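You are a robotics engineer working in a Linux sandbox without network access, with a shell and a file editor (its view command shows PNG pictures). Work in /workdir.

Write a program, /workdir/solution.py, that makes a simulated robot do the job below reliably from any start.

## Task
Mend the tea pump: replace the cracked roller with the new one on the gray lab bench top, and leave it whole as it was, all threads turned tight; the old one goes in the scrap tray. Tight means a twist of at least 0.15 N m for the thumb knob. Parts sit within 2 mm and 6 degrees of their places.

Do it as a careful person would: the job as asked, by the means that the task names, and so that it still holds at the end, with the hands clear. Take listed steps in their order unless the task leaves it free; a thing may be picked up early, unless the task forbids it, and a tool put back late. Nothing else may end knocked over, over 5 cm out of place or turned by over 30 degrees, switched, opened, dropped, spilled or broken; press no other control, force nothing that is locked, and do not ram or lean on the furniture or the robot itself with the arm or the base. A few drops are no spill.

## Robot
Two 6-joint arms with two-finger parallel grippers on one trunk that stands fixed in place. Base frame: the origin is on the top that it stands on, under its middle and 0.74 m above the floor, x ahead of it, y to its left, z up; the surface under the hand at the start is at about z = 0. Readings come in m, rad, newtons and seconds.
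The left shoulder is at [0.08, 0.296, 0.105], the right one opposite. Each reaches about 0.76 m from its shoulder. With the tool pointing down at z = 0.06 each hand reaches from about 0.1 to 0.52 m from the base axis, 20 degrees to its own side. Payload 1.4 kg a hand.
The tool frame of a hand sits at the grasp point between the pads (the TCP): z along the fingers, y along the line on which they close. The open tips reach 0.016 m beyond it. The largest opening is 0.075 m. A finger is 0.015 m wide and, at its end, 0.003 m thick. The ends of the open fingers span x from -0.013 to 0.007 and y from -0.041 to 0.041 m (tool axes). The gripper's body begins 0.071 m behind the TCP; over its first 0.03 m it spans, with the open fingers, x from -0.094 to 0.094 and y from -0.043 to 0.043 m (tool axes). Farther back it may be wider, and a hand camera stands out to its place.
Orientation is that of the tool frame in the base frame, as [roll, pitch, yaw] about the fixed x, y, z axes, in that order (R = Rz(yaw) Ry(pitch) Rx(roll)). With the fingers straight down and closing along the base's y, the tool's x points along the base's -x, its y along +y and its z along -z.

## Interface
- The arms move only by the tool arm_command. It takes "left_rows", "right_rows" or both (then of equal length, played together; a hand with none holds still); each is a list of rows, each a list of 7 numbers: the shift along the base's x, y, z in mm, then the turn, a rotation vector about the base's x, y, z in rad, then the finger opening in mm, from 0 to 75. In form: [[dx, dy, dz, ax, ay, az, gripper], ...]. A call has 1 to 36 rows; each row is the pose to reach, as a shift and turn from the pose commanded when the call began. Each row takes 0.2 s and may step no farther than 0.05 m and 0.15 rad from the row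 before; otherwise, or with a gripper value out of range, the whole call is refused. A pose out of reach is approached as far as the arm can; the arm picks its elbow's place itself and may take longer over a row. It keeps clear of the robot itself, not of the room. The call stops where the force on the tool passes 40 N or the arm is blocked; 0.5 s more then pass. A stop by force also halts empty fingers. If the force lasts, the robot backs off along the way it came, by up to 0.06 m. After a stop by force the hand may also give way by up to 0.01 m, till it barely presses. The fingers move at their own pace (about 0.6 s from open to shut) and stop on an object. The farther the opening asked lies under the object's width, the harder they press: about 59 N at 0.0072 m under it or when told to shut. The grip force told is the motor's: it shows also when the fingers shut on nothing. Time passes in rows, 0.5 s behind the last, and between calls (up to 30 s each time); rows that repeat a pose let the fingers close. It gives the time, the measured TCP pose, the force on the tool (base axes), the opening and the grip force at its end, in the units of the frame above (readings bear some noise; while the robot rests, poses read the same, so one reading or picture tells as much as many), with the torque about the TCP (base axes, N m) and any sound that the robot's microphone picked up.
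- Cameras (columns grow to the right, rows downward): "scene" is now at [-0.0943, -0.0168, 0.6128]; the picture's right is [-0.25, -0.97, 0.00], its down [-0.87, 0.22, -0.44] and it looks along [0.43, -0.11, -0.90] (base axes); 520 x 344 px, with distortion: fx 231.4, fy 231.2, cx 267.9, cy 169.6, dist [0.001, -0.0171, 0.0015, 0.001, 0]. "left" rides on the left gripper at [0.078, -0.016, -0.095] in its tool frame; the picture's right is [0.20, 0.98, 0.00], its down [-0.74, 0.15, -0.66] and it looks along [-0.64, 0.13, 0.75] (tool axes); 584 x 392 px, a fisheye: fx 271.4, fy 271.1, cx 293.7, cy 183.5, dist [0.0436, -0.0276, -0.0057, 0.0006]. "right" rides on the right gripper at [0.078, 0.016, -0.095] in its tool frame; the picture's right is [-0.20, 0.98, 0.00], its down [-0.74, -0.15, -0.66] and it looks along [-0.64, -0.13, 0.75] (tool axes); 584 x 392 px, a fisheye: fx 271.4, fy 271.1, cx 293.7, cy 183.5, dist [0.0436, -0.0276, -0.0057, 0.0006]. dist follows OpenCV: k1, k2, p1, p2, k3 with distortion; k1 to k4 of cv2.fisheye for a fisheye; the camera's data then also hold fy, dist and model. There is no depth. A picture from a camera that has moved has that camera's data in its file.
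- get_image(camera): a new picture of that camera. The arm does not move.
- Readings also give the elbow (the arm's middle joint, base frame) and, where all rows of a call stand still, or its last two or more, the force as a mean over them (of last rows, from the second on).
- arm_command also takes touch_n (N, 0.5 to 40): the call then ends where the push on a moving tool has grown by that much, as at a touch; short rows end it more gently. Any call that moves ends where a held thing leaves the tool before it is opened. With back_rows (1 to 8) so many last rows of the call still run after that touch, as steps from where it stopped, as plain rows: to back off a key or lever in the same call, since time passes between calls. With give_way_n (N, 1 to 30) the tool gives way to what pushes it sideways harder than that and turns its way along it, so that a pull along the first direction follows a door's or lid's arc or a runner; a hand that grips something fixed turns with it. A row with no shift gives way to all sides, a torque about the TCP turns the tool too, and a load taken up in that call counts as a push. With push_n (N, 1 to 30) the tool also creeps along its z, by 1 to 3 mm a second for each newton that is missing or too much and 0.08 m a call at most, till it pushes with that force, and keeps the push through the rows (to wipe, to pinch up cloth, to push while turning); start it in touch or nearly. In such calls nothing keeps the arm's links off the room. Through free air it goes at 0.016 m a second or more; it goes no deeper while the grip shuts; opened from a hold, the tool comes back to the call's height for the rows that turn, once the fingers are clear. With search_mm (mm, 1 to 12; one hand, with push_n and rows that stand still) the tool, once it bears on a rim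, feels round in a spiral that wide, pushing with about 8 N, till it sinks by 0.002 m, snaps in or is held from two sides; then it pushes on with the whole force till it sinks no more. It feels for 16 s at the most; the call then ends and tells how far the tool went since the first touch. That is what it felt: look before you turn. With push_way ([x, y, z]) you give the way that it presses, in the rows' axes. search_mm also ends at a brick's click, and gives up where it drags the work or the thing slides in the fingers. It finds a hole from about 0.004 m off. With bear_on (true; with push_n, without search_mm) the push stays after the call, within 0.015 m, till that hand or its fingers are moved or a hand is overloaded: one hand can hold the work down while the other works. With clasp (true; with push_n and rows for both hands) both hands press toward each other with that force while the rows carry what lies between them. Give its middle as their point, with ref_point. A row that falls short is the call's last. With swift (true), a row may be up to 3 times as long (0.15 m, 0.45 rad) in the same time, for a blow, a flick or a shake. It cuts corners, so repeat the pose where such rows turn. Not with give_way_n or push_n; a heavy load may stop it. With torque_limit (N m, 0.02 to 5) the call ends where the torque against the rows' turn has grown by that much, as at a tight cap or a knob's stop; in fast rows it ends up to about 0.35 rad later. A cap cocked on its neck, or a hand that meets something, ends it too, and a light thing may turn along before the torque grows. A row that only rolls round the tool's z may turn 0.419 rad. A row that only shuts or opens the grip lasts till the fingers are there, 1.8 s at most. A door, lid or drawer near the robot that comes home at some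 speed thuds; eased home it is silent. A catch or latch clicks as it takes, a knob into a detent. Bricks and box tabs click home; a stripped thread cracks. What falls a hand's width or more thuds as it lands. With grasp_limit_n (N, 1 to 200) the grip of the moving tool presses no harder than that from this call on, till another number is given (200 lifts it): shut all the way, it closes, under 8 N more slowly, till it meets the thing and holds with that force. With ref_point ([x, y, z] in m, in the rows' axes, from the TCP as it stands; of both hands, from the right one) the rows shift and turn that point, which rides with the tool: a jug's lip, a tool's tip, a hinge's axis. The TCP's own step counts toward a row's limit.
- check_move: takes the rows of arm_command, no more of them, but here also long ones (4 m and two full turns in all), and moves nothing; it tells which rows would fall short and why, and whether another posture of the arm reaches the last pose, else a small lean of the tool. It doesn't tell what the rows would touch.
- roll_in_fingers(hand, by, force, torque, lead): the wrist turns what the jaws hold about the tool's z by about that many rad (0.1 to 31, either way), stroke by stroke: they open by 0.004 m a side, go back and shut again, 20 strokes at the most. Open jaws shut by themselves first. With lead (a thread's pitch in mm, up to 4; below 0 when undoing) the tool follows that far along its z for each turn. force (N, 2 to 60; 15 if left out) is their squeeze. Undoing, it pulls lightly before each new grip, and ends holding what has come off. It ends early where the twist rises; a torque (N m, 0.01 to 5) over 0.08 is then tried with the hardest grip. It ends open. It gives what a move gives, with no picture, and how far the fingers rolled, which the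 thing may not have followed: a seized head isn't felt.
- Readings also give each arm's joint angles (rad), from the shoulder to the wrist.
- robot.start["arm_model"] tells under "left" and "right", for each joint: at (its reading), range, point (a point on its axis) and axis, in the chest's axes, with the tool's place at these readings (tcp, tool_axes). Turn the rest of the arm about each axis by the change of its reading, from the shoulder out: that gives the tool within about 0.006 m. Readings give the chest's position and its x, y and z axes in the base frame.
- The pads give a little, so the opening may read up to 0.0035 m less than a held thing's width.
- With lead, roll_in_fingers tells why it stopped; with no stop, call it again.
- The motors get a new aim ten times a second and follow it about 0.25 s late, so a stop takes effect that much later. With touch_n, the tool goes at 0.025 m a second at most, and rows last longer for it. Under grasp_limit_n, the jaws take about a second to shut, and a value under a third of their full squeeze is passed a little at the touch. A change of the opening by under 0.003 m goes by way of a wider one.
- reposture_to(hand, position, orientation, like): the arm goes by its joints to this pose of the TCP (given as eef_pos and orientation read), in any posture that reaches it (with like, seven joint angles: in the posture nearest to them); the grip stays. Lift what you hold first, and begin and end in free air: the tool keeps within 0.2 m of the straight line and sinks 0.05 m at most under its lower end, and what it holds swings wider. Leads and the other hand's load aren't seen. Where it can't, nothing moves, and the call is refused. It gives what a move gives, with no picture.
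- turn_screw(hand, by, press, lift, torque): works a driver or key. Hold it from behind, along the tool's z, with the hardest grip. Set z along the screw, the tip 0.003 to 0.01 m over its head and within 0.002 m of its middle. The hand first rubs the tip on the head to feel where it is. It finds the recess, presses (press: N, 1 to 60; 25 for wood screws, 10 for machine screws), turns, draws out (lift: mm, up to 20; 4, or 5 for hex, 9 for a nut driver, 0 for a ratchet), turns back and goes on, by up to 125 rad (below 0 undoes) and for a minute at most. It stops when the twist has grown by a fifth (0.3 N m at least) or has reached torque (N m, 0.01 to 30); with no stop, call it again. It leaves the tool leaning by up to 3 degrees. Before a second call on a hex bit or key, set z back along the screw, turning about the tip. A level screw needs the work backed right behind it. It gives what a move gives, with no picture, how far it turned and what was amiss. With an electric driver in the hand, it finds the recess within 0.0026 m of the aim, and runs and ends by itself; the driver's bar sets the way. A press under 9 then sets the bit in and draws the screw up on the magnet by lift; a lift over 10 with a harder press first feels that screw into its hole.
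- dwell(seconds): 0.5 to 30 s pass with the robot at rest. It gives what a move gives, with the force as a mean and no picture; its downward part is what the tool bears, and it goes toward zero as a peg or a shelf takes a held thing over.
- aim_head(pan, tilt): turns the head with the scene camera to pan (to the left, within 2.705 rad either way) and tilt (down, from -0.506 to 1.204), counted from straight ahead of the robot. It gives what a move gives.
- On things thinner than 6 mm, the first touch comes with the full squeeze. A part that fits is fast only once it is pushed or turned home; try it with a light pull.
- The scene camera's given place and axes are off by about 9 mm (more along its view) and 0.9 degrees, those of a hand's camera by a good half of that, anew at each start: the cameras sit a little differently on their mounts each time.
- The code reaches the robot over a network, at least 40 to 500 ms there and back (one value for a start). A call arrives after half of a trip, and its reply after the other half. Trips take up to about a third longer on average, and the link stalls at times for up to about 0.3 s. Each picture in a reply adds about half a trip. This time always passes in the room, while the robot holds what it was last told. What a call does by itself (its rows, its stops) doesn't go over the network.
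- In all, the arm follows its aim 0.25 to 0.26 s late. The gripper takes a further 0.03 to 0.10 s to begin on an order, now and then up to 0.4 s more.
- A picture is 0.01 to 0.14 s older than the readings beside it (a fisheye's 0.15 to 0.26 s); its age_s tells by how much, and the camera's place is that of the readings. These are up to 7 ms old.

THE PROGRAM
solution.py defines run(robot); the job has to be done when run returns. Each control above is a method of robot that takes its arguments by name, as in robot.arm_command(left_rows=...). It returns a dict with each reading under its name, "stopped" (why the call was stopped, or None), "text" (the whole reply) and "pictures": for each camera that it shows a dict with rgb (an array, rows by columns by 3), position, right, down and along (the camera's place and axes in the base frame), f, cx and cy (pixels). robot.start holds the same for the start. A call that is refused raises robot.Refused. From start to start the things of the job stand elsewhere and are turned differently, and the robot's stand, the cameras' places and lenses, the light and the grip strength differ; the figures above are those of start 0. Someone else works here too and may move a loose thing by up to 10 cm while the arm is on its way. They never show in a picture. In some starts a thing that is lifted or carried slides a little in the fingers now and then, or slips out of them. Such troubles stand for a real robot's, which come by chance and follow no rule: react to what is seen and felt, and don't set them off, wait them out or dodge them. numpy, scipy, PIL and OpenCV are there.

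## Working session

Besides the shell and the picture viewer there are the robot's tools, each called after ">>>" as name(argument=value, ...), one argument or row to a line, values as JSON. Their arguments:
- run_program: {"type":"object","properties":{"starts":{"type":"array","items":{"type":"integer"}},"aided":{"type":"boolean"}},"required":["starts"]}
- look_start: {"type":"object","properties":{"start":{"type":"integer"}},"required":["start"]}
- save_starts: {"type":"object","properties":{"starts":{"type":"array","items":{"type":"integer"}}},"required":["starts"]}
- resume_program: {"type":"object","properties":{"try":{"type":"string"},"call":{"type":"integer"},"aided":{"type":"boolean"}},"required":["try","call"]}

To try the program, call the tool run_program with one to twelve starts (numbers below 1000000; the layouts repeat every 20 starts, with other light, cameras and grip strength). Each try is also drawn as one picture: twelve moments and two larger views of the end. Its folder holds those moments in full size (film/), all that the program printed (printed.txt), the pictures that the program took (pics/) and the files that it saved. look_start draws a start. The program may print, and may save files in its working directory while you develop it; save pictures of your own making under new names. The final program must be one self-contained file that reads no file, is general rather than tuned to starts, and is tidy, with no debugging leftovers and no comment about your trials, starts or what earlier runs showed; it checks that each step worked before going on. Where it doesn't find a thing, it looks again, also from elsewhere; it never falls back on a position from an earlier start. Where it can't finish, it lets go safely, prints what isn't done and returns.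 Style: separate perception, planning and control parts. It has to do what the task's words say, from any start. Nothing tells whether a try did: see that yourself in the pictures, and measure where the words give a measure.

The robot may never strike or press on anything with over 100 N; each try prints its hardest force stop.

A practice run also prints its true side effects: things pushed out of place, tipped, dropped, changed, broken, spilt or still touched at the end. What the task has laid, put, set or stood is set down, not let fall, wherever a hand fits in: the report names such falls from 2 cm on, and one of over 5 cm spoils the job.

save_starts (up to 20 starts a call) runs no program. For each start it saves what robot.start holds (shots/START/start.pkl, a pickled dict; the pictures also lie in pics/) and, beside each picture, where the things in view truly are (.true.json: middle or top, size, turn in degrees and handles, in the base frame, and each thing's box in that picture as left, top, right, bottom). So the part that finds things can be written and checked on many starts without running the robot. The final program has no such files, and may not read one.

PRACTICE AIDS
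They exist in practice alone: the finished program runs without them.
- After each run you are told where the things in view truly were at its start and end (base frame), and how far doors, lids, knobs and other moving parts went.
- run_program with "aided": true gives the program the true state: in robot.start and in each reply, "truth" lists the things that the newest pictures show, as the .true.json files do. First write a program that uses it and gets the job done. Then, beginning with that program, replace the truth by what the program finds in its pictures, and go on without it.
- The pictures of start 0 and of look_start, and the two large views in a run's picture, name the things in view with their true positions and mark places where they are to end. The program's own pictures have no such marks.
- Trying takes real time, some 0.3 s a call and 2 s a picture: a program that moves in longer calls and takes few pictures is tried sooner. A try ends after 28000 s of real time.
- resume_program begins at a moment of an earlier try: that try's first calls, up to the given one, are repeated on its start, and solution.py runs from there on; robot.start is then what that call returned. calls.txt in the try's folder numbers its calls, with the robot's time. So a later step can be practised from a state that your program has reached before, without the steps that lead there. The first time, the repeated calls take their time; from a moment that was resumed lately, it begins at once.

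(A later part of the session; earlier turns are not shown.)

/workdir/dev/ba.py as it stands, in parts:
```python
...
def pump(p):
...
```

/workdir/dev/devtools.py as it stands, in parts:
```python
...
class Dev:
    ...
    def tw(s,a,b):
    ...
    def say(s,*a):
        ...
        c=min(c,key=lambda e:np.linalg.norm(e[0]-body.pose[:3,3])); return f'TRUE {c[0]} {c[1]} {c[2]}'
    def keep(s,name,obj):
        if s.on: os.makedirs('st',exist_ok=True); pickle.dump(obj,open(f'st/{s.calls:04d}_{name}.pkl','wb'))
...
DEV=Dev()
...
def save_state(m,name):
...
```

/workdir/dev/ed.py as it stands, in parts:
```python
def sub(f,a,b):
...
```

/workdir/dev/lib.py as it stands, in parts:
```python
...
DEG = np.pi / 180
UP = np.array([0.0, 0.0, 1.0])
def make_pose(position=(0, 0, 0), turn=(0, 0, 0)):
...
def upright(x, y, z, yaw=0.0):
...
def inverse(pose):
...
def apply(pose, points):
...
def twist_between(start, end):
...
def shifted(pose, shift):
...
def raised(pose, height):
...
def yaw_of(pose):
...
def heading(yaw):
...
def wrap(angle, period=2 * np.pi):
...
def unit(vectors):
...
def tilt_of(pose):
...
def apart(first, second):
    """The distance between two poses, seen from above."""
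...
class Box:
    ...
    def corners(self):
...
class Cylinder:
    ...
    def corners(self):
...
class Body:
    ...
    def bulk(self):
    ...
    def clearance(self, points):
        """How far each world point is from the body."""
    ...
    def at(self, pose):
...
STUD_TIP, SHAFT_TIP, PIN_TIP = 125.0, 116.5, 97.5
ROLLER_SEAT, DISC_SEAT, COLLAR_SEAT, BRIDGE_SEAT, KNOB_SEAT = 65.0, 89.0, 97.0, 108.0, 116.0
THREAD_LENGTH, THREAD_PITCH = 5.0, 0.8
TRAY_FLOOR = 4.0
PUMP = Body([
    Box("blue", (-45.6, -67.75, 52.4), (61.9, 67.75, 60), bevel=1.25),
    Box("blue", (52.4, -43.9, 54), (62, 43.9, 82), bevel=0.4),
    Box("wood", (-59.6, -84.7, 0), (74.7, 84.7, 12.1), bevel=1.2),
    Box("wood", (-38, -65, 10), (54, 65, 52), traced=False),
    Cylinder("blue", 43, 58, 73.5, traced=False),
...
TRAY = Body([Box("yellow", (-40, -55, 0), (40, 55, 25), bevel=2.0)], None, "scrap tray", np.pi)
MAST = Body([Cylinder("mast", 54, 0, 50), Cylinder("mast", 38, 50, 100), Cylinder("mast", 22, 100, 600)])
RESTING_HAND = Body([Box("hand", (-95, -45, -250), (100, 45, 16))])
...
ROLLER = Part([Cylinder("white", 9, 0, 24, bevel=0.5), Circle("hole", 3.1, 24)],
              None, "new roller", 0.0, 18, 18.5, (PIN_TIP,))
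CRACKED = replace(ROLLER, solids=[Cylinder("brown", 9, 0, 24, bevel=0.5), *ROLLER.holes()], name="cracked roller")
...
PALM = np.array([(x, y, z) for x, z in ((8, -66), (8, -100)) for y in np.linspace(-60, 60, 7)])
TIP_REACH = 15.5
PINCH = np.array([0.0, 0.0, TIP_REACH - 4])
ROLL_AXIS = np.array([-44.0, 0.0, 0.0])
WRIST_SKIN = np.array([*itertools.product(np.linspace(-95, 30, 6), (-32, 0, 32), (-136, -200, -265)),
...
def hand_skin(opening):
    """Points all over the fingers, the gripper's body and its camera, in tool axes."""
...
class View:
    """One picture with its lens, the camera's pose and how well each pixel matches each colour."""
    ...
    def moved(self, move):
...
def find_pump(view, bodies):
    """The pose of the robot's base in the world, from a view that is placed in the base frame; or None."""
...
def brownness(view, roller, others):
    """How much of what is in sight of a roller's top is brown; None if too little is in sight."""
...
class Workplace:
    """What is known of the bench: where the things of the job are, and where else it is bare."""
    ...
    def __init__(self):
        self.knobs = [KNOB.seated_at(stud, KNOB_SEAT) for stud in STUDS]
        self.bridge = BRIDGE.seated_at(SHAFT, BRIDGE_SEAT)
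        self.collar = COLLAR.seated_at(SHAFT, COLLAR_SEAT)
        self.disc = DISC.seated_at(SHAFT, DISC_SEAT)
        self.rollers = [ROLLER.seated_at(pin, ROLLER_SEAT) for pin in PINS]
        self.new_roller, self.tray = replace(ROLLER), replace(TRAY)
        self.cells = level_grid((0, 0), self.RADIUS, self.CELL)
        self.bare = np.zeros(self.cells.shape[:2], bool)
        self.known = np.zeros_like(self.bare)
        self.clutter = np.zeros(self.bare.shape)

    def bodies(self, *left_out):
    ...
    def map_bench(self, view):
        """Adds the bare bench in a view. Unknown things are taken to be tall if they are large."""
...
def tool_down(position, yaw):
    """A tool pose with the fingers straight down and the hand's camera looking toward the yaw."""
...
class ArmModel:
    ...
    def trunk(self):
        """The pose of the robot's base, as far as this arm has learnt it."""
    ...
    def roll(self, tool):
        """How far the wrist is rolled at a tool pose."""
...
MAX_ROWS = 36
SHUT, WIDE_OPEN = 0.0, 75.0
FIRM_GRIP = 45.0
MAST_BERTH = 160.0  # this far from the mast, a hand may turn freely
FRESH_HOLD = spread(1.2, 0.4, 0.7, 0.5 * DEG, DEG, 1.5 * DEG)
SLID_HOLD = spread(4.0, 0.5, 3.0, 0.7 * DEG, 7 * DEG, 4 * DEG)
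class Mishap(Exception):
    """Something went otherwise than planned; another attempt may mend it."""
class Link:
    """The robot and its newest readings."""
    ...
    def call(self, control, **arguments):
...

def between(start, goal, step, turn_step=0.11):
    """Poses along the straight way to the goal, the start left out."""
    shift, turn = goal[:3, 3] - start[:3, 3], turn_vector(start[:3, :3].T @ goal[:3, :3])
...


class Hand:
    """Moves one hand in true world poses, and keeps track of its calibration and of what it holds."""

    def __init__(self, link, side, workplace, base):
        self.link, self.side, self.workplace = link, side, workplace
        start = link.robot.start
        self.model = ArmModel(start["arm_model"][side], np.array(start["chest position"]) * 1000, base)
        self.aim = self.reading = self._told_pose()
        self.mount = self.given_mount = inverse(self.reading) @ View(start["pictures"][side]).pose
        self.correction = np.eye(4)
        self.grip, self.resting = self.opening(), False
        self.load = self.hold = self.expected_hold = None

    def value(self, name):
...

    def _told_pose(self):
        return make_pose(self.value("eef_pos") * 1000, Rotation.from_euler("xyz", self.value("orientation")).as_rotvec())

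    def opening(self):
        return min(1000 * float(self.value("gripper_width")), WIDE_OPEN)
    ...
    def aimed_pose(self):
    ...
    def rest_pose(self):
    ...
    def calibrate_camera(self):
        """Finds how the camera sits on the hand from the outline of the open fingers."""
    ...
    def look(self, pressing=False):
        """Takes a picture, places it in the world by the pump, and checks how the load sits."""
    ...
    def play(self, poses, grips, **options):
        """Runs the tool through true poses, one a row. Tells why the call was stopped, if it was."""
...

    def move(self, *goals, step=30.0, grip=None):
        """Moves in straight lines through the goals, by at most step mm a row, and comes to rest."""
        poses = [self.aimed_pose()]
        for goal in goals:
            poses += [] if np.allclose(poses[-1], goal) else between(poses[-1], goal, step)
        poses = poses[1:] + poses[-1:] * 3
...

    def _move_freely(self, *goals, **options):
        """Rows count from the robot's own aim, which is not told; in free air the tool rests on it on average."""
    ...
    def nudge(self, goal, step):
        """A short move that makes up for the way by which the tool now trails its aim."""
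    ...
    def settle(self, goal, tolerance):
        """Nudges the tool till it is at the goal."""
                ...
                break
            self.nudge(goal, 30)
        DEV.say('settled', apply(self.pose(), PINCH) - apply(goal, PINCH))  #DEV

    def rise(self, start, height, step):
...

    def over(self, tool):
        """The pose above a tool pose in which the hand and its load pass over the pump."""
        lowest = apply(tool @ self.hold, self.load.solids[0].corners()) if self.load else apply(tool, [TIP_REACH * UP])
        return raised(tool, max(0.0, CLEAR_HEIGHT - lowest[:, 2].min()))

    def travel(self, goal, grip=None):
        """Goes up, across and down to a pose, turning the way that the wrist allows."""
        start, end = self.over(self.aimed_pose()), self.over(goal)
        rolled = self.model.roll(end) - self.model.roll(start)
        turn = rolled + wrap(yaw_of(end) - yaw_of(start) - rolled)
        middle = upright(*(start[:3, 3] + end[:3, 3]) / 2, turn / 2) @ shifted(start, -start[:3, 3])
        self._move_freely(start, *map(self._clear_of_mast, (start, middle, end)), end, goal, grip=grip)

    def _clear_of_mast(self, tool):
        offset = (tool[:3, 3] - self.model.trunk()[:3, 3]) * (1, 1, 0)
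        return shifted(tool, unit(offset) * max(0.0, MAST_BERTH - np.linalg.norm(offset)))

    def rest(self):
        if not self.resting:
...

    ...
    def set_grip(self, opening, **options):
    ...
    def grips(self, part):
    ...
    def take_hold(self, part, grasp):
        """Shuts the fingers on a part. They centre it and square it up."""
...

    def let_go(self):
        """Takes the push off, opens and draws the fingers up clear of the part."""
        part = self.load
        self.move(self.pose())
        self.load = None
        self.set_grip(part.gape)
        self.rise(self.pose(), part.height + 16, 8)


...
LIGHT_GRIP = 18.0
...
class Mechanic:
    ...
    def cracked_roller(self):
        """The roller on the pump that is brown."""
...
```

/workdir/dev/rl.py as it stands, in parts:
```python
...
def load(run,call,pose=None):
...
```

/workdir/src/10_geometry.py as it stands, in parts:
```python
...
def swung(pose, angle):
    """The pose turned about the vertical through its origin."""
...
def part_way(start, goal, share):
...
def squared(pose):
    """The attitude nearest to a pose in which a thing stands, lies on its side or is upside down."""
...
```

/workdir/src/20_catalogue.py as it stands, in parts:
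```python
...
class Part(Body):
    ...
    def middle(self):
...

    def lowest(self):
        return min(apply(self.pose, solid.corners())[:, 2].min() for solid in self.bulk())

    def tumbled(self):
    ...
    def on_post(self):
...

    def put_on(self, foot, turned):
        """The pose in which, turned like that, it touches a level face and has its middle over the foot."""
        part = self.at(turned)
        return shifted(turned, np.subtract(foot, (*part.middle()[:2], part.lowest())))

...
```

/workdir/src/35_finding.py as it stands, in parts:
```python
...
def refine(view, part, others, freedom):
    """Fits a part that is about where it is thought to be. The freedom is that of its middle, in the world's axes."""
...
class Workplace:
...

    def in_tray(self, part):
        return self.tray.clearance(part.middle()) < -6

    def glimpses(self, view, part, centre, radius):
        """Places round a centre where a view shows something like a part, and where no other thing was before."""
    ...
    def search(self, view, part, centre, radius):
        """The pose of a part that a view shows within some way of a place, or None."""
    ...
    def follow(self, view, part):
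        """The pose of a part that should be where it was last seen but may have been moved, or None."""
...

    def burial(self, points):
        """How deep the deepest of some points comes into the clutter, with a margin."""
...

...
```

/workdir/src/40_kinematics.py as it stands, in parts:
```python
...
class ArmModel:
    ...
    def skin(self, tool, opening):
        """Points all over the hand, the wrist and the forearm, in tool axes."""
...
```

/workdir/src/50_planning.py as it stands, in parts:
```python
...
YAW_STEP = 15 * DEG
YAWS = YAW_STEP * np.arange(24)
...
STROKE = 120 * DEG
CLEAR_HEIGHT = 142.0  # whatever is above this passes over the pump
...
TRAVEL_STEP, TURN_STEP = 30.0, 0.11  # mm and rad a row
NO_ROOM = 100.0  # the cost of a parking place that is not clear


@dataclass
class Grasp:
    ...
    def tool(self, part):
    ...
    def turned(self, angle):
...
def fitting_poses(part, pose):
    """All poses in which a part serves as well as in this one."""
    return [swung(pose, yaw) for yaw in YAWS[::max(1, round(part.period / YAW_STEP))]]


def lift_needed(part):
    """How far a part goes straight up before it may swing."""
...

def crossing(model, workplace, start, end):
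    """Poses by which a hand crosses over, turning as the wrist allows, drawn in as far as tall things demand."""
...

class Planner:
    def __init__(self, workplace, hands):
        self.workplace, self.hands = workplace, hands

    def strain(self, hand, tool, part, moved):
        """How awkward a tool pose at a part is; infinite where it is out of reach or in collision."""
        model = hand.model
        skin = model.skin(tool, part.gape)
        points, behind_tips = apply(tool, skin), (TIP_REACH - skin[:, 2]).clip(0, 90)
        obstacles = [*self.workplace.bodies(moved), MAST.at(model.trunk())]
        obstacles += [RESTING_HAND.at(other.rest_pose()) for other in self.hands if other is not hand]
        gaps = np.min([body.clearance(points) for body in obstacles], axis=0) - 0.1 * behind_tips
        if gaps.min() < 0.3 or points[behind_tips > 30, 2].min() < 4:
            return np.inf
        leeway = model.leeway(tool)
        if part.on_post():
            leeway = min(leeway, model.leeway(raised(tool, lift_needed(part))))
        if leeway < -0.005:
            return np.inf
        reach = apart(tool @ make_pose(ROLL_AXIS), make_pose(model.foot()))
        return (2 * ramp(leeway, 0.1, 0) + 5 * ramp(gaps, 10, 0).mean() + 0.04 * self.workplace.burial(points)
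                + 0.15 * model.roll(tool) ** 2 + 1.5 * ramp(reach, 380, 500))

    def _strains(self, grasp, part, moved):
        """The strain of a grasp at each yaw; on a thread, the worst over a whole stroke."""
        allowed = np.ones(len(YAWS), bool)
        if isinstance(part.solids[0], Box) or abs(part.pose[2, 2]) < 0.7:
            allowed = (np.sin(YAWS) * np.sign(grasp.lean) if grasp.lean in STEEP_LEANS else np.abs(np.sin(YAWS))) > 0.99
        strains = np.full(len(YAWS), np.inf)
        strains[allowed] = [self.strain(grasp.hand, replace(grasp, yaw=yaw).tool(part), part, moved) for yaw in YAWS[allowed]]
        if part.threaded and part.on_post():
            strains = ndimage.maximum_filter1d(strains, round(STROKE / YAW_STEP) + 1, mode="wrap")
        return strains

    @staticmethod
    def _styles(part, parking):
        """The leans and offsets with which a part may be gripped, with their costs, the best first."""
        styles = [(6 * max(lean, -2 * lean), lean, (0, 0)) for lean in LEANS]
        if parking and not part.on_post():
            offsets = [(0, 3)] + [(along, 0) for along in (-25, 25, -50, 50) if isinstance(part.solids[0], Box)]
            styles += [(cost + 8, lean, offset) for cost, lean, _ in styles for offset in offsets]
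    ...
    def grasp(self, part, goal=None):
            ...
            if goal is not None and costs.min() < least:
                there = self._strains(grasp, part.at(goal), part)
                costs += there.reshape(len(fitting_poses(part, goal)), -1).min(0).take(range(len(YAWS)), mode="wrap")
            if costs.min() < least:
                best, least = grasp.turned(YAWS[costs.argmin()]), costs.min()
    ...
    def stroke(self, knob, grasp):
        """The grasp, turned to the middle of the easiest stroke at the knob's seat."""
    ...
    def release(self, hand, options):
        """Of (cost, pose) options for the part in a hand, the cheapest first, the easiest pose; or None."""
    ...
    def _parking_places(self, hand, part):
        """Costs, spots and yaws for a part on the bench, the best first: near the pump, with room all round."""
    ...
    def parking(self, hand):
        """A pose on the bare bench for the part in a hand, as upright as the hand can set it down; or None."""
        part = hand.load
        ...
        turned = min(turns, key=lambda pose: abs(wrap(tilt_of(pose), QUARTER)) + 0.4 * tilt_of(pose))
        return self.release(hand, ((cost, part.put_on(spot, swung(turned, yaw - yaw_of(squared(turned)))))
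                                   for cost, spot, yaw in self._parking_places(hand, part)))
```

View /workdir/start0/pics/000_scene.png

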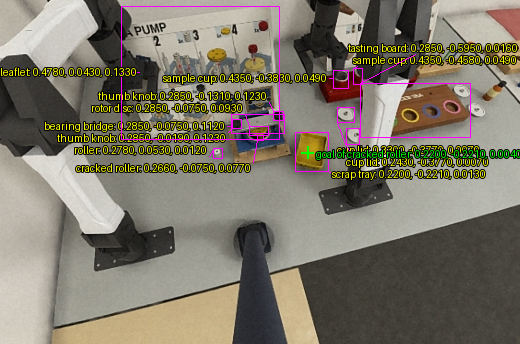

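```bash
cd /workdir && ls runs | tail -30; ls runs/013_start7; head -c 5000 runs/013_start7/log.txt; cat dev/ed.py dev/truth.py; du -sh runs; df -h . | tail -1
```

```text
009_start0
010_start1
010_start2
010_start3
011_start4
011_start5
012_start10
012_start11
012_start12
012_start13
012_start14
012_start15
012_start4
012_start5
012_start6
012_start7
012_start8
012_start9
013_start10
013_start11
013_start12
013_start13
013_start14
013_start16
013_start17
013_start18
013_start19
013_start7
013_start8
013_start9
calls.txt
film
film.png
log.txt
ov
pics
printed.txt
raw
solution.py
st
[0] ===== survey 0.0
[1] pump 0.85
[5] fingers left 0.98 [ 0.97 -1.17 -3.23 -0.41 -0.29  0.13]
[6]       lag [3.68 0.86 0.47]
[7] look left 245 276 innov [ 1.35 10.22  1.9  -0.05  1.31  0.88] at [-31.95 110.67 193.06]
[8]       lag [-1.12 -0.1   0.66]
[9] look left 261 270 innov [-0.56 -0.31  0.95  0.05  0.21 -0.2 ] at [-42.88 103.41 174.35]
[10]       lag [-1.32  0.26 -1.97]
[11] look left 207 258 innov [-0.68 -1.44 -1.86 -0.05  1.16  0.22] at [-42.9  103.32 165.25]
[13]       lag [-2.25  0.9  -1.13]
[14] fingers right 0.86 [ 2.71 -1.89  4.79  0.23 -0.07 -0.02]
[15]       lag [-0.72 -1.38 -0.32]
[16] look right 167 178 innov [-1.98  0.06 -1.55  1.09 -1.83 -1.59] at [  0.41  -0.01 196.23]
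[17]       lag [-0.29 -0.53 -1.03]
[18] look right 213 220 innov [ 1.42 -0.23 -0.58 -0.1  -0.15 -0.1 ] at [ -1.21  -0.96 173.95]
[19]       lag [-0.2   1.14  0.4 ]
[20] look right 177 179 innov [-0.22 -0.06  1.01  0.26 -0.38  0.14] at [ -0.69   1.86 163.7 ]
[22]       lag [ 1.59  0.51 -1.27]
[23] cpu 4.06
[23] ===== remove0 40.8
[23] plan thumb knob ('right', 45, 8) 3.77
[24]       lag [ 0.92 -2.55  3.87]
[25] look right 116 133 innov [ 0.45 -0.37  0.22  0.12 -0.06  0.08] at [ -0.2   51.73 155.82]
[27] look right 120 136 innov [ 0.11 -0.11  0.19  0.09 -0.06  0.1 ] at [ -0.69  52.7  154.06]
[28] settled [-1.53  0.52 -1.54]
[31] settled [-0.24  0.6   0.06]
[32] spin 62.5 22.5 [ 2.16  0.05  0.51 -0.13  0.99  0.48] [-0.5 -0.8  0.8]
[33] spin 70.7 22.5 [ 1.48  0.13  1.74 -0.09  0.8   0.76] [0.1 1.  0.6]
[34] spin 78.9 22.8 [ 1.37 -0.36  0.75  0.13  0.81  0.7 ] [1.1 0.  0.5]
[35] spin 87.0 22.8 [1.89 0.41 0.81 0.11 0.82 0.48] [ 0.7 -0.7  0.4]
[36] spin 95.8 22.8 [ 1.68 -0.09  1.3  -0.05  0.81  0.59] [-0.6 -0.2 -0.2]
[37] spin 104.0 22.5 [1.93 0.19 1.4  0.02 0.92 0.71] [0.4 0.7 1. ]
[38] spin 112.2 22.4 [1.11 0.22 0.81 0.07 0.53 0.58] [0.7 1.3 0.8]
[39] spin 120.7 22.4 [ 1.69 -0.08  1.38 -0.12  0.42  0.35] [1.6 2.3 2.8]
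[40] spin 129.1 22.7 [1.76 0.29 1.2  0.09 0.82 0.36] [1.5 1.8 0.1]
[42] pull 0.22 0.31 [ -1.   -1.8 -10.4]
[43] spin 137.3 22.7 [ 0.25 -0.06  2.38  0.01  0.3   0.46] [0.1 0.3 0. ]
[45] pull 5.38 6.95 [ 0.1 -0.7 -1.2]
[46] took thumb knob 22.7 [ 0.35 -0.   -2.39]
[47]       lag [-0.82 -0.25 -0.68]
[48] look right 63 65 innov [ 0.31 -0.29  0.46 -0.01 -0.02  0.02] at [ -0.82  54.6  146.68]
[48]    hold 36 36 [-0.25  1.46  0.6  -0.21 -0.01 -0.03] [ -1.25  56.85 130.5   -0.53  -0.2   -0.14] TRUE [ -1.  57. 138.] -10.0 1
[48] release [-64. 144.   0.   0.   0. -30.] 2.63
[49]       lag [0.7  1.27 1.54]
[50] look right 88 89 innov [0.38 1.08 1.31 0.09 0.23 0.07] at [-65.51 143.58  66.4 ]
[50]    hold 38 38 [-0.23  1.51  0.59 -0.2  -0.01 -0.01] [-64.67 146.02  50.24   0.28  -0.07 -29.68] TRUE [-65. 145.  58.] -39.0 1
[52] look right 89 94 innov [-0.33  0.42  0.78  0.03  0.17  0.06] at [-65.9  143.13  25.32]
[52]    hold 38 38 [-0.23  1.43  0.69 -0.13  0.01 -0.02] [-65.12 145.47   9.27   0.26  -0.01 -29.72] TRUE [-65. 145.  17.] -39.0 1
[53] down 3.0 [-63.87 145.38   0.92] [-0.1  1.3  3.3]
[53] down 6.0 [-63.87 145.38   0.92] [-0.1  1.3  3.3]
[56]       lag [-0.71 -0.38 -3.92]
[57] look right 92 95 innov [0.1  0.27 0.63 0.03 0.18 0.02] at [-69.21 143.64  43.75]
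[57] confirm thumb knob 68 68 0.0 [-65.16 145.84  -0.5   -0.01  -0.   -29.92] TRUE [-65. 145.   7.] -39.0 0
[57] cpu 6.1
[57] ===== remove1 158.4
[57] plan thumb knob ('right', 30, 0) 3.44
[58]       lag [ 0.82  1.25 -0.95]
[59] look right 254 266 innov [-0.02  0.77  0.26 -0.15  0.03 -0.1 ] at [  0.9  -54.08 150.22]
[61] look right 256 266 innov [-0.06  0.55  0.13 -0.11  0.01 -0.09] at [  0.89 -54.13 150.21]
[62] settled [ 0.11 -0.47 -0.6 ]
[64] settled [-0.02  0.2   0.74]
[65] spin 179.1 22.7 [ 0.72  0.75  0.28 -0.21  0.23  0.63] [-2.4 -0.8  0.6]
[66] spin 187.5 22.4 [ 0.23  0.45  0.73 -0.27  0.21  0.91] [-0.9  0.9  0.3]
[67] spin 195.7 22.3 [ 0.33  0.56 -0.04 -0.32  0.1   0.8 ] [-1.1  0.9  1.2]
[68] spin 203.8 22.5 [ 0.32  0.58 -0.91 -0.32  0.11  0.68] [-0.6 -2.2  0.1]
[69] spin 212.3 22.7 [ 0.04 -0.04  0.8  -0.2   0.05  0.91] [1.7 2.8 1.1]
[70] spin 220.1 22.8 [ 0.12  0.39 -0.1  -0.08 -0.16  0.5 ] [ 1.8 -0.4  1.3]
[71] spin 228.3 22.5 [-0.18  0.3   0.07 -0.2  -0.01  0.85] [-1.8 -2.3  0.2]
[72] spin 236.7 22.3 [-0.27  0.38  1.   -0.31 -0.18  0.78] [2.6 1.9 1.4]
[73] spin 245.0 22.4 [ 0.22  0.4   0.88 -0.33  0.27  0.97] [-0.2 -0.3  0.5]
[75] pull 0.22 0.33 [ -2.1  -1.9 -10.1]
[76] spin 253.1 22.4 [ 0.11  0.01  0.44 -0.32  0.28  0.69] [1.2 0.  0.6]
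[78] pull 5.08 5.79 [ 0.3  0.2 -1.5]
[79] took thumb knob 22.4 [ 0.17 -0.   -0.27]
[80]       lag [-0.67  0.7  -0.02]
[81] look right 190 236 innov [-0.15 -0.09  0.08 -0.01  0.04  0.09] at [ -0.38 -55.11 148.92]
[81]    hold 32 36 [ 0.19  1.32  0.38 -0.1   0.01  0.01] [ -0.14 -53.92 131.08   0.01  -0.11  -0.33] TRUE [  0. -54. 139.] -19.0 0
[81] release [-128.   32.    0.    0.    0.  -30.] 2.81
[82]       lag [-1.54 -1.35  4.45]
[83] look right 152 190 innov [-0.07 -0.42  0.4   0.17 -0.11 -0.04] at [-130.09   29.46   71.5def sub(f,a,b):
    import glob
    f=glob.glob(f'/workdir/src/{f}*')[0]
    s=open(f).read(); assert s.count(a)==1,(f,a,s.count(a)); open(f,'w').write(s.replace(a,b))
import pickle,json,numpy as np
def things(n):
    T={}
    for c in ('scene','left','right'):
        for t in json.load(open(f'/workdir/shots/{n}/pics/000_{c}.true.json'))['things']:
            t=dict(t); t.setdefault('centre',t.get('top')); T.setdefault(t['name'],t)
    return T
def start(n): return pickle.load(open(f'/workdir/shots/{n}/start.pkl','rb'))
3.5G	runs
/dev/vda        252G  4.9G   77G   6% /
```

```bash
cd /workdir/dev && cat > e5.py <<'EOF'
from ed import sub
# ---- catalogue
sub('20','''    def lowest(self):
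        return min(apply(self.pose, solid.corners())[:, 2].min() for solid in self.bulk())
''','''    def levels(self):
        """The heights of its corners."""
        return np.concatenate([apply(self.pose, solid.corners())[:, 2] for solid in self.bulk()])
''')
sub('20','(*part.middle()[:2], part.lowest())','(*part.middle()[:2], part.levels().min())')
sub('20','''    def put_on(self, foot, turned):''','''    def seated(self):
        return self.on_post() and abs(self.pose[2, 3] - self.seat[2, 3]) < 2

    def seen_at(self, pose):
        """Takes on a pose or, of those that look the same, the one nearest to its last."""
        yaw = 0.0 if self.pose is None else yaw_of(inverse(pose) @ self.pose)
        self.pose = pose @ upright(0, 0, 0, yaw - (wrap(yaw, self.period) if self.period else 0))

    def put_on(self, foot, turned):''')
sub('20','TIP_REACH = 15.5\n','TIP_REACH = 15.5\nSHUT, WIDE_OPEN = 0.0, 75.0\n')
# ---- finding
sub('35','''        self.new_roller, self.tray = replace(ROLLER), replace(TRAY)''','''        self.cracked_roller, self.new_roller, self.tray = replace(CRACKED), replace(ROLLER), replace(TRAY)''')
sub('35','''    def in_tray(self, part):''','''    def mark_cracked(self, roller):
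        self.rollers[self.rollers.index(roller)] = self.cracked_roller
        self.cracked_roller.pose = self.cracked_roller.seat = self.new_roller.seat = roller.seat

    def in_tray(self, part):''')
sub('35','''    def burial(self, points):''','''    def block_under(self, part):
        self.bare &= part.clearance(self.cells + part.middle()[2] * UP) > 10

    def burial(self, points):''')
# ---- planning
sub('50','''NO_ROOM = 100.0  # the cost of a parking place that is not clear
''','''NO_ROOM = 100.0  # the cost of a parking place that is not clear
TURNED_ROUND = 4.0  # the cost of fitting a part that is not round otherwise than it was
''')
sub('50','''    """All poses in which a part serves as well as in this one."""
    return [swung(pose, yaw) for yaw in YAWS[::max(1, round(part.period / YAW_STEP))]]
''','''    """All poses in which a part serves as in this one, each with its cost."""
    return [(TURNED_ROUND if yaw and part.period else 0.0, swung(pose, yaw))
            for yaw in YAWS[::max(1, round(part.period / YAW_STEP))]]
''')
s=open('../src/50_planning.py').read()
a=s.index('def crossing('); b=s.index('    def strain(self')
s=s[:a]+'''class Planner:
    def __init__(self, workplace, hands):
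        self.workplace, self.hands = workplace, hands

    def _gaps(self, hand, points, moved):
        """How far each point of a hand is from the known things and from the rest of the robot."""
        obstacles = [*self.workplace.bodies(moved), MAST.at(hand.model.trunk())]
        obstacles += [RESTING_HAND.at(other.rest_pose()) for other in self.hands if other is not hand]
        return np.min([body.clearance(points) for body in obstacles], axis=0)

    def _risk(self, hand, tool):
        """A grade of how near to tall things a hand comes that is high up."""
        return self.workplace.burial(apply(raised(tool, -50), hand.model.skin(tool, WIDE_OPEN))) // 25

    def crossing(self, hand, start, end):
        """Poses by which a hand crosses over, turning as the wrist allows, drawn in as far as tall things demand."""
        model = hand.model
        rolled = model.roll(end) - model.roll(start)
        turn = rolled + wrap(yaw_of(end) - yaw_of(start) - rolled)

        def kept(wrist, centre, least, most):
            offset = (wrist[:3, 3] - centre) * (1, 1, 0)
            return shifted(wrist, unit(offset) * np.clip(np.linalg.norm(offset), least, most) - offset)

        def route(reach):
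            first, last = (kept(tool @ make_pose(ROLL_AXIS), model.foot(), 0, reach) for tool in (start, end))
            shares = np.linspace(0, 1, int(1.2 * max(apart(first, last) / TRAVEL_STEP, abs(turn) / TURN_STEP)) + 2)
            wrists = [swung(part_way(first, swung(last, -turn), share), share * turn) for share in shares]
            return [kept(wrist, model.trunk()[:3, 3], MAST_BERTH, np.inf) @ make_pose(-ROLL_AXIS) for wrist in wrists]

        return min(map(route, (np.inf, 380, 330, 280, 230)), key=lambda tools: max(self._risk(hand, tool) for tool in tools))

    def vantage(self, hand, place, twist, height):
        """A free pose high up from which a hand's camera overlooks a place."""
        foot, bearing = hand.model.foot(), hand.model.bearing(place[:3, 3])
        tools = [tool_down((*(foot + reach * heading(bearing))[:2], height), bearing + twist)
                 for reach in np.arange(np.clip(apart(place, make_pose(foot)), 190, 350), 160, -20)]
        return min(tools, key=lambda tool: (self._gaps(hand, apply(tool, hand.model.skin(tool, WIDE_OPEN)), hand.load).min() < 10,
                                            self._risk(hand, tool)))

'''+s[b:]
open('../src/50_planning.py','w').write(s)
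sub('50','''        obstacles = [*self.workplace.bodies(moved), MAST.at(model.trunk())]
        obstacles += [RESTING_HAND.at(other.rest_pose()) for other in self.hands if other is not hand]
        gaps = np.min([body.clearance(points) for body in obstacles], axis=0) - 0.1 * behind_tips
''','''        gaps = self._gaps(hand, points, moved) - 0.1 * behind_tips
''')
sub('50','''                there = self._strains(grasp, part.at(goal), part)
                costs += there.reshape(len(fitting_poses(part, goal)), -1).min(0).take(range(len(YAWS)), mode="wrap")
''','''                there, options = self._strains(grasp, part.at(goal), part), fitting_poses(part, goal)
                costs += np.min([extra + np.roll(there, -number * len(YAWS) // len(options))
                                 for number, (extra, _) in enumerate(options)], axis=0)
''')
# ---- hand
sub('60','''SHUT, WIDE_OPEN = 0.0, 75.0
FIRM_GRIP = 45.0
MAST_BERTH = 160.0  # this far from the mast, a hand may turn freely
''','''LIGHT_GRIP, FIRM_GRIP, HARDEST_GRIP = 18.0, 45.0, 200.0
''')
s=open('../src/60_hand.py').read()
a=s.index('def between('); b=s.index('class Hand:')
s=s[:a]+'''def told_pose(readings, side):
    turn = Rotation.from_euler("xyz", readings[f"{side}_orientation"])
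    return make_pose(np.array(readings[f"{side}_eef_pos"]) * 1000, turn.as_rotvec())


'''+s[b:]
a=s.index('    def over(self'); b=s.index('    def rest(self')
s=s[:a]+'''    def over(self, tool):
        """The pose above a tool pose in which the hand and its load pass over the pump."""
        levels = np.r_[apply(tool, hand_skin(SHUT))[:, 2], self.load.at(tool @ self.hold).levels() if self.load else []]
        return raised(tool, max(0.0, CLEAR_HEIGHT - levels.min()))

    def travel(self, goal, grip=None):
        """Goes up, across and down to a pose."""
        start, end = self.over(self.aimed_pose()), self.over(goal)
        self._move_freely(start, *map(self.over, self.planner.crossing(self, start, end)), end, goal, grip=grip)

    def back_off(self):
        """Lets go of whatever is not its load, and goes straight up into the clear."""
        if not self.load:
            self.set_grip(self.grip or min(self.opening() + 12, WIDE_OPEN))
        self._move_freely(self.pose(), self.over(self.pose()), step=6)

'''+s[b:]
open('../src/60_hand.py','w').write(s)
sub('60','''    def __init__(self, link, side, workplace, base):
        self.link, self.side, self.workplace = link, side, workplace
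''','''    def __init__(self, link, side, planner, base):
        self.link, self.side, self.planner, self.workplace = link, side, planner, planner.workplace
''')
sub('60','''        self.aim = self.reading = self._told_pose()
        self.mount = self.given_mount = inverse(self.reading) @ View(start["pictures"][side]).pose
        self.correction = np.eye(4)
        self.grip, self.resting = self.opening(), False
''','''        self.aim = self.reading = told_pose(link.readings, side)
        self.mount = self.given_mount = inverse(told_pose(start, side)) @ View(start["pictures"][side]).pose
        self.correction, self.anchored = np.eye(4), False
        self.grip, self.resting = self.opening(), False
''')
sub('60','''    def _told_pose(self):
        return make_pose(self.value("eef_pos") * 1000, Rotation.from_euler("xyz", self.value("orientation")).as_rotvec())

''','')
sub('60','self.reading = self._told_pose()','self.reading = told_pose(reply, self.side)')
sub('60','between(poses[-1], goal, step)','between(poses[-1], goal, step, TURN_STEP)')
sub('60','step=30.0, grip=None','step=TRAVEL_STEP, grip=None')
sub('60','self.nudge(goal, 30)','self.nudge(goal, TRAVEL_STEP)')
sub('60','''    def let_go(self):
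        """Takes the push off, opens and draws the fingers up clear of the part."""
        part = self.load
''','''    def let_go(self, part):
        """Takes the push off, opens and draws the fingers up clear of the part."""
''')
sub('60','self.rise(self.pose(), part.height + 16, 8)','self.rise(self.pose(), np.ptp(part.levels()) + 16, 8)')
EOF
python e5.py && cat > ../src/70_job.py <<'EOF'


# ======================================================================================
# Control: thumb knobs
# ======================================================================================

TIGHT_TWIST = 0.24  # N m as read, which includes the wrist's friction
BRISK_TURN = 0.36  # rad a row
LEAD = THREAD_PITCH * STROKE / (2 * np.pi)
THREAD_STROKES = round(THREAD_LENGTH / LEAD)
OFF, ON = 1, -1


class KnobTurner:
    """Turns a knob stroke by stroke. The fingers are round it, turned by an angle from the middle of the stroke."""

    def __init__(self, knob, grasp, angle):
        self.knob, self.grasp, self.hand, self.angle = knob, grasp, grasp.hand, angle

    def _tool(self, angle):
        return self.grasp.turned(angle).tool(self.knob)

    def _swing(self, end, grip, rise=0.0, press=0.0):
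        """Poses and grips that turn the hand to an angle."""
        start, self.angle = self.angle, end
        shares = np.linspace(0, 1, int(abs(end - start) / BRISK_TURN) + 2) if end != start else []
        return [(raised(self._tool(start + share * (end - start)), share * rise - press * (share > 0)), grip) for share in shares]

    def _check_grip(self):
        if not self.hand.grips(self.knob):
            raise Mishap("the fingers missed the thumb knob")

    def _strokes_undone(self):
        return (self.knob.pose[2, 3] - KNOB_SEAT) / LEAD

    def _spin(self, way, count, press=0.0):
        """Brisk strokes. Screwing on, the grip slips before the thread is strained."""
        hand, rows = self.hand, []
        for _ in range(count):
            rows += [(self._tool(self.angle), SHUT if rows else hand.grip)]
            rows += self._swing(-way * STROKE / 2, self.knob.gape) + self._swing(way * STROKE / 2, SHUT, way * LEAD, press)
            self.knob.pose = raised(self.knob.seat, np.clip((self._strokes_undone() + way) * LEAD, 0, THREAD_LENGTH))
        stopped = hand.play(*zip(*rows, rows[-1]), swift=True, grasp_limit_n=FIRM_GRIP if way == OFF else LIGHT_GRIP)
        DEV.say('spin', hand.link.readings['time_s'], hand.opening(), DEV.tw(rows[-1][0], hand.pose()), hand.value('contact_force'), hand.value('wrist_torque')[2])  #DEV
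        if stopped:
            raise Mishap(f"the turning was stopped: {stopped}")
        self._check_grip()

    def _follows_pull(self):
        """Whether the gripped knob comes up with a light pull."""
        start = self.hand.pose()
        self.hand.move(raised(start, 10), step=4)
        lift = self.hand.pose()[2, 3] - start[2, 3]
        DEV.say('pull', lift, self.hand.value('contact_force'))  #DEV
        if lift > 4:
            self.knob.pose = raised(self.knob.pose, lift)
        return lift > 4

    def unscrew(self):
        """Turns the knob till it is free. Gives the grasp in which it is then held."""
        for _ in range(2 * THREAD_STROKES):
            left = THREAD_LENGTH / LEAD - self._strokes_undone()
            self._spin(OFF, 2 if left > 2 else 1)
            if left < 3 and self._follows_pull():
                return self.grasp.turned(self.angle)
        raise Mishap("the thumb knob does not come off")

    def screw_down(self):
        """Starts the knob on its thread, runs it down and tightens it."""
        self.hand.load, self.knob.pose = None, raised(self.knob.seat, THREAD_LENGTH)
        for _ in range(2):
            self._spin(ON, 2, press=4.0)
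        if self._follows_pull():
            self.hand.take_hold(self.knob, self.grasp.turned(self.angle))
            raise Mishap("the thumb knob does not catch on its thread")
        while self._strokes_undone() > 1:
            self._spin(ON, 2)
        self._tighten()

    def _grip_anew(self):
        rows = [(self._tool(self.angle), SHUT), *self._swing(STROKE / 2, self.knob.gape)]
        self.hand.play(*zip(*rows, rows[-1]), swift=True)
        self.hand.settle(self._tool(self.angle), 1.5)
        self.hand.set_grip(SHUT, grasp_limit_n=HARDEST_GRIP)
        self._check_grip()

    def _tighten(self):
        """Turns the knob on bit by bit, till it withstands the wanted twist twice running."""
        twists = [0.0]
        for _ in range(6 * THREAD_STROKES):
            step = (8 if twists[-1] > TIGHT_TWIST / 2 else 19) * DEG
            if self.angle - step < -STROKE / 2:
                self._grip_anew()
            self.angle -= step
            self.hand.move(self._tool(self.angle + step / 2), self._tool(self.angle))
            twists.append(self.hand.value("wrist_torque")[2])
            DEV.say('tighten', self.angle / DEG, twists[-1], self.hand.value('finger_force'), DEV.tw(self._tool(self.angle), self.hand.pose()))  #DEV
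            if min(twists[-2:]) > TIGHT_TWIST:
                return
        raise Mishap("the thumb knob does not get tight")


# ======================================================================================
# Control: the skills
# ======================================================================================

ATTEMPTS = 5
BENCH_RADIUS = 420.0


class Mechanic:
    """Finds, takes, lays down and fits the parts, and checks each of these."""

    def __init__(self, robot):
        self.link, self.workplace = Link(robot), Workplace()
        self.hands = []
        self.planner = Planner(self.workplace, self.hands)
        self.scene_base = None

    # Getting ready

    def survey(self):
        """Finds the pump, calibrates both hands on it, maps the bench and finds the tray and the new roller."""
        self.scene_base = self._locate_base()
        self.hands[:] = [Hand(self.link, side, self.planner, self.scene_base) for side in ("left", "right")]
        views = [self.scene_view()]
        for hand in self.hands:
            hand.move(hand.over(hand.pose()), hand.rest_pose(), grip=WIDE_OPEN)
            hand.resting = True
        for hand in self.hands:
            self._calibrate(hand)
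            views.append(self.scene_view())
            hand.rest()
        views.append(self.scene_view())
        needed = self.workplace.tray, self.workplace.new_roller
        for part in needed:
            part.pose = next(iter(self.workplace.glimpses(views[-1], part, np.zeros(3), BENCH_RADIUS)), None)
        for view in views:
            self.workplace.map_bench(view)
        for part in needed:
            self.locate(part)

    def _locate_base(self):
        for pan, tilt in ((None, None), (0.0, 1.05), (0.4, 0.95), (-0.4, 0.95)):
            if pan is not None:
                self.link.call("aim_head", pan=pan, tilt=tilt)
            base = find_pump(self.link.view("scene"), Workplace().bodies())
            if base is not None:
                return base
        raise Mishap("the pump is not in sight")

    def _calibrate(self, hand):
        for yaw in (0.9, -0.9, 0.0):
            if hand.calibrate_camera():
                break
            hand.move(hand.rest_pose() @ upright(0, 0, 0, yaw))
        else:
            raise Mishap(f"the {hand.side} camera does not show the fingers")
        sightings = 0
        for twist, height in ((0.0, 195), (-0.9, 175), (0.9, 165), (0.4, 190), (-0.4, 190)):
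            self.overlook(hand, PUMP.pose, twist, height)
            sightings += hand.anchored
            if sightings == 3:
                return
        raise Mishap(f"the {hand.side} camera does not show the pump")

    def use(self, hand):
        """Gets the other hand out of this one's way."""
        for other in self.hands:
            if other is not hand:
                other.rest()
        return hand

    def handiest(self, place):
        """The hand to look at a place with: the one that carries something, or else the nearer."""
        return self.use(min(self.hands, key=lambda hand: (
            hand.load is None, apart(place, make_pose(hand.model.foot())) + 60 * hand.resting)))

    # Finding

    def scene_view(self):
        return self.link.view("scene").moved(self.scene_base)

    def overlook(self, hand, place, twist, height=170.0):
        hand.travel(self.planner.vantage(hand, place, twist, height), SHUT if hand.load else WIDE_OPEN)
        return hand.look()

    def _lookouts(self, part):
        """Where to look for a part, and from which side: its last place, the head's glimpses, all round the pump."""
        if part.pose is not None:
            yield from itertools.product([part.pose], (0.0, 0.9, -0.9))
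        self.use(None)
        yield from itertools.product(self.workplace.glimpses(self.scene_view(), part, np.zeros(3), BENCH_RADIUS), [0.0])
        yield from itertools.product([make_pose(150 * heading(yaw)) for yaw in YAWS[3::6]], (0.6, -0.6))

    def locate(self, part):
        for place, twist in self._lookouts(part):
            pose = self.workplace.search(self.overlook(self.handiest(place), place, twist), part, place[:3, 3], 180)
            if pose is not None:
                return part.seen_at(pose)
        raise Mishap(f"the {part.name} is not in sight")

    def spot(self, hand, part):
        """Takes a fresh look at a part from where a hand is. Tells how far the part has moved."""
        view, last = hand.look(), part.pose
        pose = last if part.on_post() else self.workplace.follow(view, part)
        if pose is None:
            raise Mishap(f"the {part.name} is not where it was")
        part.seen_at(pose)
        return np.linalg.norm(twist_between(last, part.pose) * (1, 1, 1, 30, 30, 30))

    def inspect_rollers(self):
        """Tells the cracked roller from the others by its brown stain."""
        rollers = self.workplace.rollers
        for twist in (0.0, 0.8, -0.8):
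            view = self.overlook(self.handiest(PUMP.pose), PUMP.pose, twist, 160)
            shares = [brownness(view, roller, self.workplace.bodies(roller)) for roller in rollers]
            DEV.say('brown', shares)  #DEV
            brown = [roller for roller, share in zip(rollers, shares) if share is not None and share > 0.5]
            if len(brown) == 1:
                return self.workplace.mark_cracked(brown[0])
        raise Mishap("no roller looks cracked")

    # Taking and laying down

    def reach_round(self, part, goal):
        """Brings open fingers round a part, and plans anew whenever it has moved. Gives the grasp."""
        for _ in range(ATTEMPTS):
            grasp = self.planner.grasp(part, goal)
            if grasp is None:
                raise Mishap(f"no hand gets at the {part.name}")
            hand = self.use(grasp.hand)
            above = part.levels().max() - apply(part.pose, part.pinch * UP)[2] + 10
            high = max(above, BRIDGE_SEAT + 8 - part.pose[2, 3]) if part.on_post() else 60
            hand.travel(raised(grasp.tool(part), high), part.gape)
            if self.spot(hand, part) > 8:
                continue
            hand.move(raised(grasp.tool(part), above), step=12)
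            if self.spot(hand, part) > 8:
                continue
            hand.settle(raised(grasp.tool(part), above), 2.0)
            hand.nudge(grasp.tool(part), 4)
            if part.on_post() or self.spot(hand, part) < 4:
                hand.settle(grasp.tool(part), 0.9)
                return grasp
        raise Mishap(f"the {part.name} keeps moving")

    def take(self, part, goal=None):
        """Takes a part off the pump or the bench. Gives the grasp."""
        grasp = self.reach_round(part, goal)
        hand, part.adrift, part.fast = grasp.hand, True, False
        if part.threaded and part.on_post():
            grasp = KnobTurner(part, grasp, 0.0).unscrew()
        hand.take_hold(part, grasp)
        hand.rise(part.pose @ inverse(hand.hold), lift_needed(part), 5)
        hand.look()
        return grasp

    def fetch(self, part, goal):
        """Takes a part so that it can go to a goal, first laying it down anew while it lies awkwardly."""
        for _ in range(ATTEMPTS):
            if (part.on_post() or not part.adrift) and self.planner.grasp(part, goal):
                return self.take(part, goal)
            self.park(self.take(part).hand)
        raise Mishap(f"the {part.name} cannot be taken the right way round")

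    def bring(self, hand, options, height):
        """Carries the part in a hand to some height over the easiest of some poses. Gives that pose."""
        pose = self.planner.release(hand, options)
        if pose is None:
            raise Mishap(f"the {hand.load.name} cannot be put there as it is held")
        hand.travel(raised(pose, height) @ inverse(hand.hold))
        return pose

    def set_down(self, hand, pose):
        """Lowers the part in a hand till the surface bears it, lets go and sees how it stands."""
        part = hand.load
        hand.move(raised(pose, 8) @ inverse(hand.hold), step=10)
        hand.look()
        hand.nudge(raised(pose, -3) @ inverse(hand.hold), 2.5)
        for depth in (1.0, 4.0):
            DEV.say('down', depth, part.pose[:3, 3], hand.value('contact_force'))  #DEV
            if part.pose[2, 3] < pose[2, 3] - depth:
                hand.move(raised(hand.aimed_pose(), -3))
        if part.pose[2, 3] > pose[2, 3] + 6:
            self.workplace.block_under(part)
            raise Mishap(f"something is in the way under the {part.name}")
        hand.let_go(part)
        part.pose = part.put_on((*part.middle()[:2], part.at(pose).levels().min()), squared(part.pose))
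        self.spot(hand, part)
        part.adrift = tilt_of(part.pose) > 10 * DEG

    def park(self, hand):
        pose = self.bring(hand, self.planner.parking(hand), 50)
        hand.look()
        self.set_down(hand, pose)

    def remove(self, part):
        if part.on_post() or part.adrift:
            self.park(self.take(part).hand)

    def scrap(self, part, tray):
        if self.workplace.in_tray(part):
            return
        hand = self.fetch(part, raised(tray.pose, TRAY_FLOOR)).hand
        for _ in range(ATTEMPTS):
            pose = self.bring(hand, fitting_poses(part, upright(*tray.pose[:2, 3], TRAY_FLOOR)), 50)
            if self.spot(hand, tray) < 8:
                break
        self.set_down(hand, pose)
        self.spot(hand, tray)
        if not self.workplace.in_tray(part):
            raise Mishap(f"the {part.name} is not in the {tray.name}")

    # Fitting

    def fit(self, part):
        if part.fast and part.seated():
            return
        grasp = self.fetch(part, part.seat)
        hand, options = grasp.hand, fitting_poses(part, part.seat)
        if part.threaded:
            grasp = self.planner.stroke(part, grasp)
            options = [(0.0, swung(part.seat, yaw_of(grasp.turned(STROKE / 2).tool(part.at(part.seat)) @ hand.hold)))]
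        seat = self.bring(hand, options, max(part.tips[0], SHAFT_TIP) + 10 - part.seat[2, 3])
        hand.look()
        for tip in part.tips:
            self.thread_over(hand, raised(seat, tip - seat[2, 3]))
        if not part.threaded:
            self.press_home(hand, seat)
        elif tilt_of(grasp.tool(part) @ hand.hold) < 4 * DEG:
            KnobTurner(part, grasp, STROKE / 2).screw_down()
        else:
            raise Mishap(f"the {part.name} has tilted in the fingers")
        part.fast = True
        hand.let_go(part)
        self.check_seated(hand, part, seat)

    def thread_over(self, hand, on_tip):
        """Gets the part in a hand over a tip: by sight, and by feeling round where it stops on it."""
        part = hand.load
        for _ in range(ATTEMPTS):
            hand.move(raised(on_tip, 3) @ inverse(hand.hold), step=4)
            hand.look()
            hand.settle(raised(on_tip, 2.5) @ inverse(hand.hold), 0.5)
            hand.nudge(raised(on_tip, -7) @ inverse(hand.hold), 1.5)
            DEV.say('thread', DEV.tw(on_tip, part.pose), part.pose[:3, 3], hand.value('contact_force'))  #DEV
            if part.pose[2, 3] < on_tip[2, 3] - 2.5:
                return
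            hand.look(pressing=True)
            pressed = raised(on_tip, -7) @ inverse(hand.hold)
            spiral = [shifted(pressed, (1 + angle / 4.5) * heading(angle)) for angle in np.arange(32) * 30 * DEG]
            hand.move(*spiral, pressed, step=5)
            DEV.say('spiral', DEV.tw(on_tip, part.pose), part.pose[:3, 3], hand.value('contact_force'))  #DEV
            if part.pose[2, 3] < on_tip[2, 3] - 2.5:
                return
            hand.move(raised(on_tip, 9) @ inverse(hand.hold), step=4)
        raise Mishap(f"the {part.name} does not go on")

    def press_home(self, hand, seat):
        """Pushes harder and harder, till the part in a hand is down or is heard to snap in."""
        part = hand.load
        for depth in (7.0, 12.0, 17.0):
            hand.move(raised(seat, -depth) @ inverse(hand.hold), step=2.5)
            DEV.say('press', depth, DEV.tw(seat, part.pose), hand.value('contact_force'))  #DEV
            if "snap" in self.link.readings["text"] if part.snaps else part.pose[2, 3] < seat[2, 3] + 0.5:
                return

    def check_seated(self, hand, part, seat):
        part.pose = seat
        fit = refine(hand.look(), part, self.workplace.bodies(part), ON_POST)
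        if fit.support < 0.6 or not part.at(fit.pose).seated():
            raise Mishap(f"the {part.name} is not seen to sit in its place")
        part.adrift = False

    # Recovering

    def persist(self, skill, *parts):
        """Does a skill with some parts; after a mishap, frees the hands, finds the parts and tries again."""
        for attempt in range(ATTEMPTS):
            try:
                if attempt:
                    self.free_hands()
                    for part in (part for part in parts if part.adrift or not part.on_post()):
                        self.locate(part)
                skill(*parts)
                return True
            except Mishap as mishap:
                print(f"Setback: {mishap}.")
                DEV.say('MISHAP', mishap); save_state(self, 'mishap')  #DEV
        return False

    def free_hands(self):
        for hand in self.hands:
            if hand.load or not hand.resting:
                hand.back_off()
            if hand.load:
                hand.look()
                self.park(hand)

    def stand_down(self):
        self.free_hands()
        self.use(None)


# ======================================================================================
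# The job
# ======================================================================================

def run(robot):
    mechanic = Mechanic(robot)
    things = mechanic.workplace
    stack = [*things.knobs, things.bridge, things.collar, things.disc]
    steps = [("finding the pump, the scrap tray and the new roller", mechanic.survey),
             *[(f"taking off the {part.name}", mechanic.remove, part) for part in stack],
             ("finding the cracked roller", mechanic.inspect_rollers),
             ("scrapping the cracked roller", mechanic.scrap, things.cracked_roller, things.tray),
             *[(f"fitting the {part.name}", mechanic.fit, part) for part in (things.new_roller, *reversed(stack))]]
    steps = DEV.steps(mechanic, steps)  #DEV
    while steps and mechanic.persist(*steps[0][1:]):
        print(f"Done: {steps.pop(0)[0]}.")
        DEV.say('=====', len(steps), mechanic.link.readings['time_s'], DEV.cpu()); save_state(mechanic, f'left{len(steps)}')  #DEV
    if not mechanic.persist(mechanic.stand_down):
        steps.append(("getting the hands clear",))
    print(f"Not done: {'; '.join(step[0] for step in steps)}." if steps else "The pump is mended.")
EOF
python - <<'EOF'
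from ed import sub
sub('50','''        """A pose on the bare bench for the part in a hand, as upright as the hand can set it down; or None."""''','''        """Costs and poses on the bare bench for the part in a hand, as upright as the hand can set it down."""''')
sub('50','''        return self.release(hand, ((cost, part.put_on(spot, swung(turned, yaw - yaw_of(squared(turned)))))
                                   for cost, spot, yaw in self._parking_places(hand, part)))''','''        return ((cost, part.put_on(spot, swung(turned, yaw - yaw_of(squared(turned)))))
                for cost, spot, yaw in self._parking_places(hand, part))''')
s=open('devtools.py').read()
s=s.replace("    def keep(s,name,obj):","    def steps(s,m,steps): return steps\n    def cpu(s):\n        import time; t=time.process_time(); d=t-s.t; s.t=t; return f'cpu {d:.1f}'\n    def keep(s,name,obj):")
open('devtools.py','w').write(s)
EOF
cat > driver_full.py <<'EOF'
import sys; sys.path.insert(0,'/workdir/dev')
import lib
def run(robot):
    lib.run(lib.DEV.wrap(robot))
EOF
bash build.sh && python -c "import lib"; python -m pyflakes lib.py 2>&1 | head; grep -h "pull" ../runs/013*/log.txt | awk '{print $3+$4}' | sort -n | tr '\n' ' '
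```

```text
python3.13: No module named pyflakes
0.09 0.11 0.27 0.5 0.51 0.52 0.53 0.53 0.54 0.55 0.59 0.6 0.6 0.6 0.6 0.62 0.64 0.67 0.69 0.7 0.71 0.78 0.79 0.85 0.86 0.86 0.88 0.89 0.91 0.91 0.93 0.94 0.99 1.03 1.04 1.04 1.1 1.11 1.13 1.16 1.19 1.24 1.4 9.47 10.87 11.07 11.49 11.5 11.59 11.68 11.7 11.99 12.2 12.33 12.35 12.38 12.49 12.5 12.51 12.78 12.9 12.9 13.03 13.08 13.2 13.29 13.3 
```

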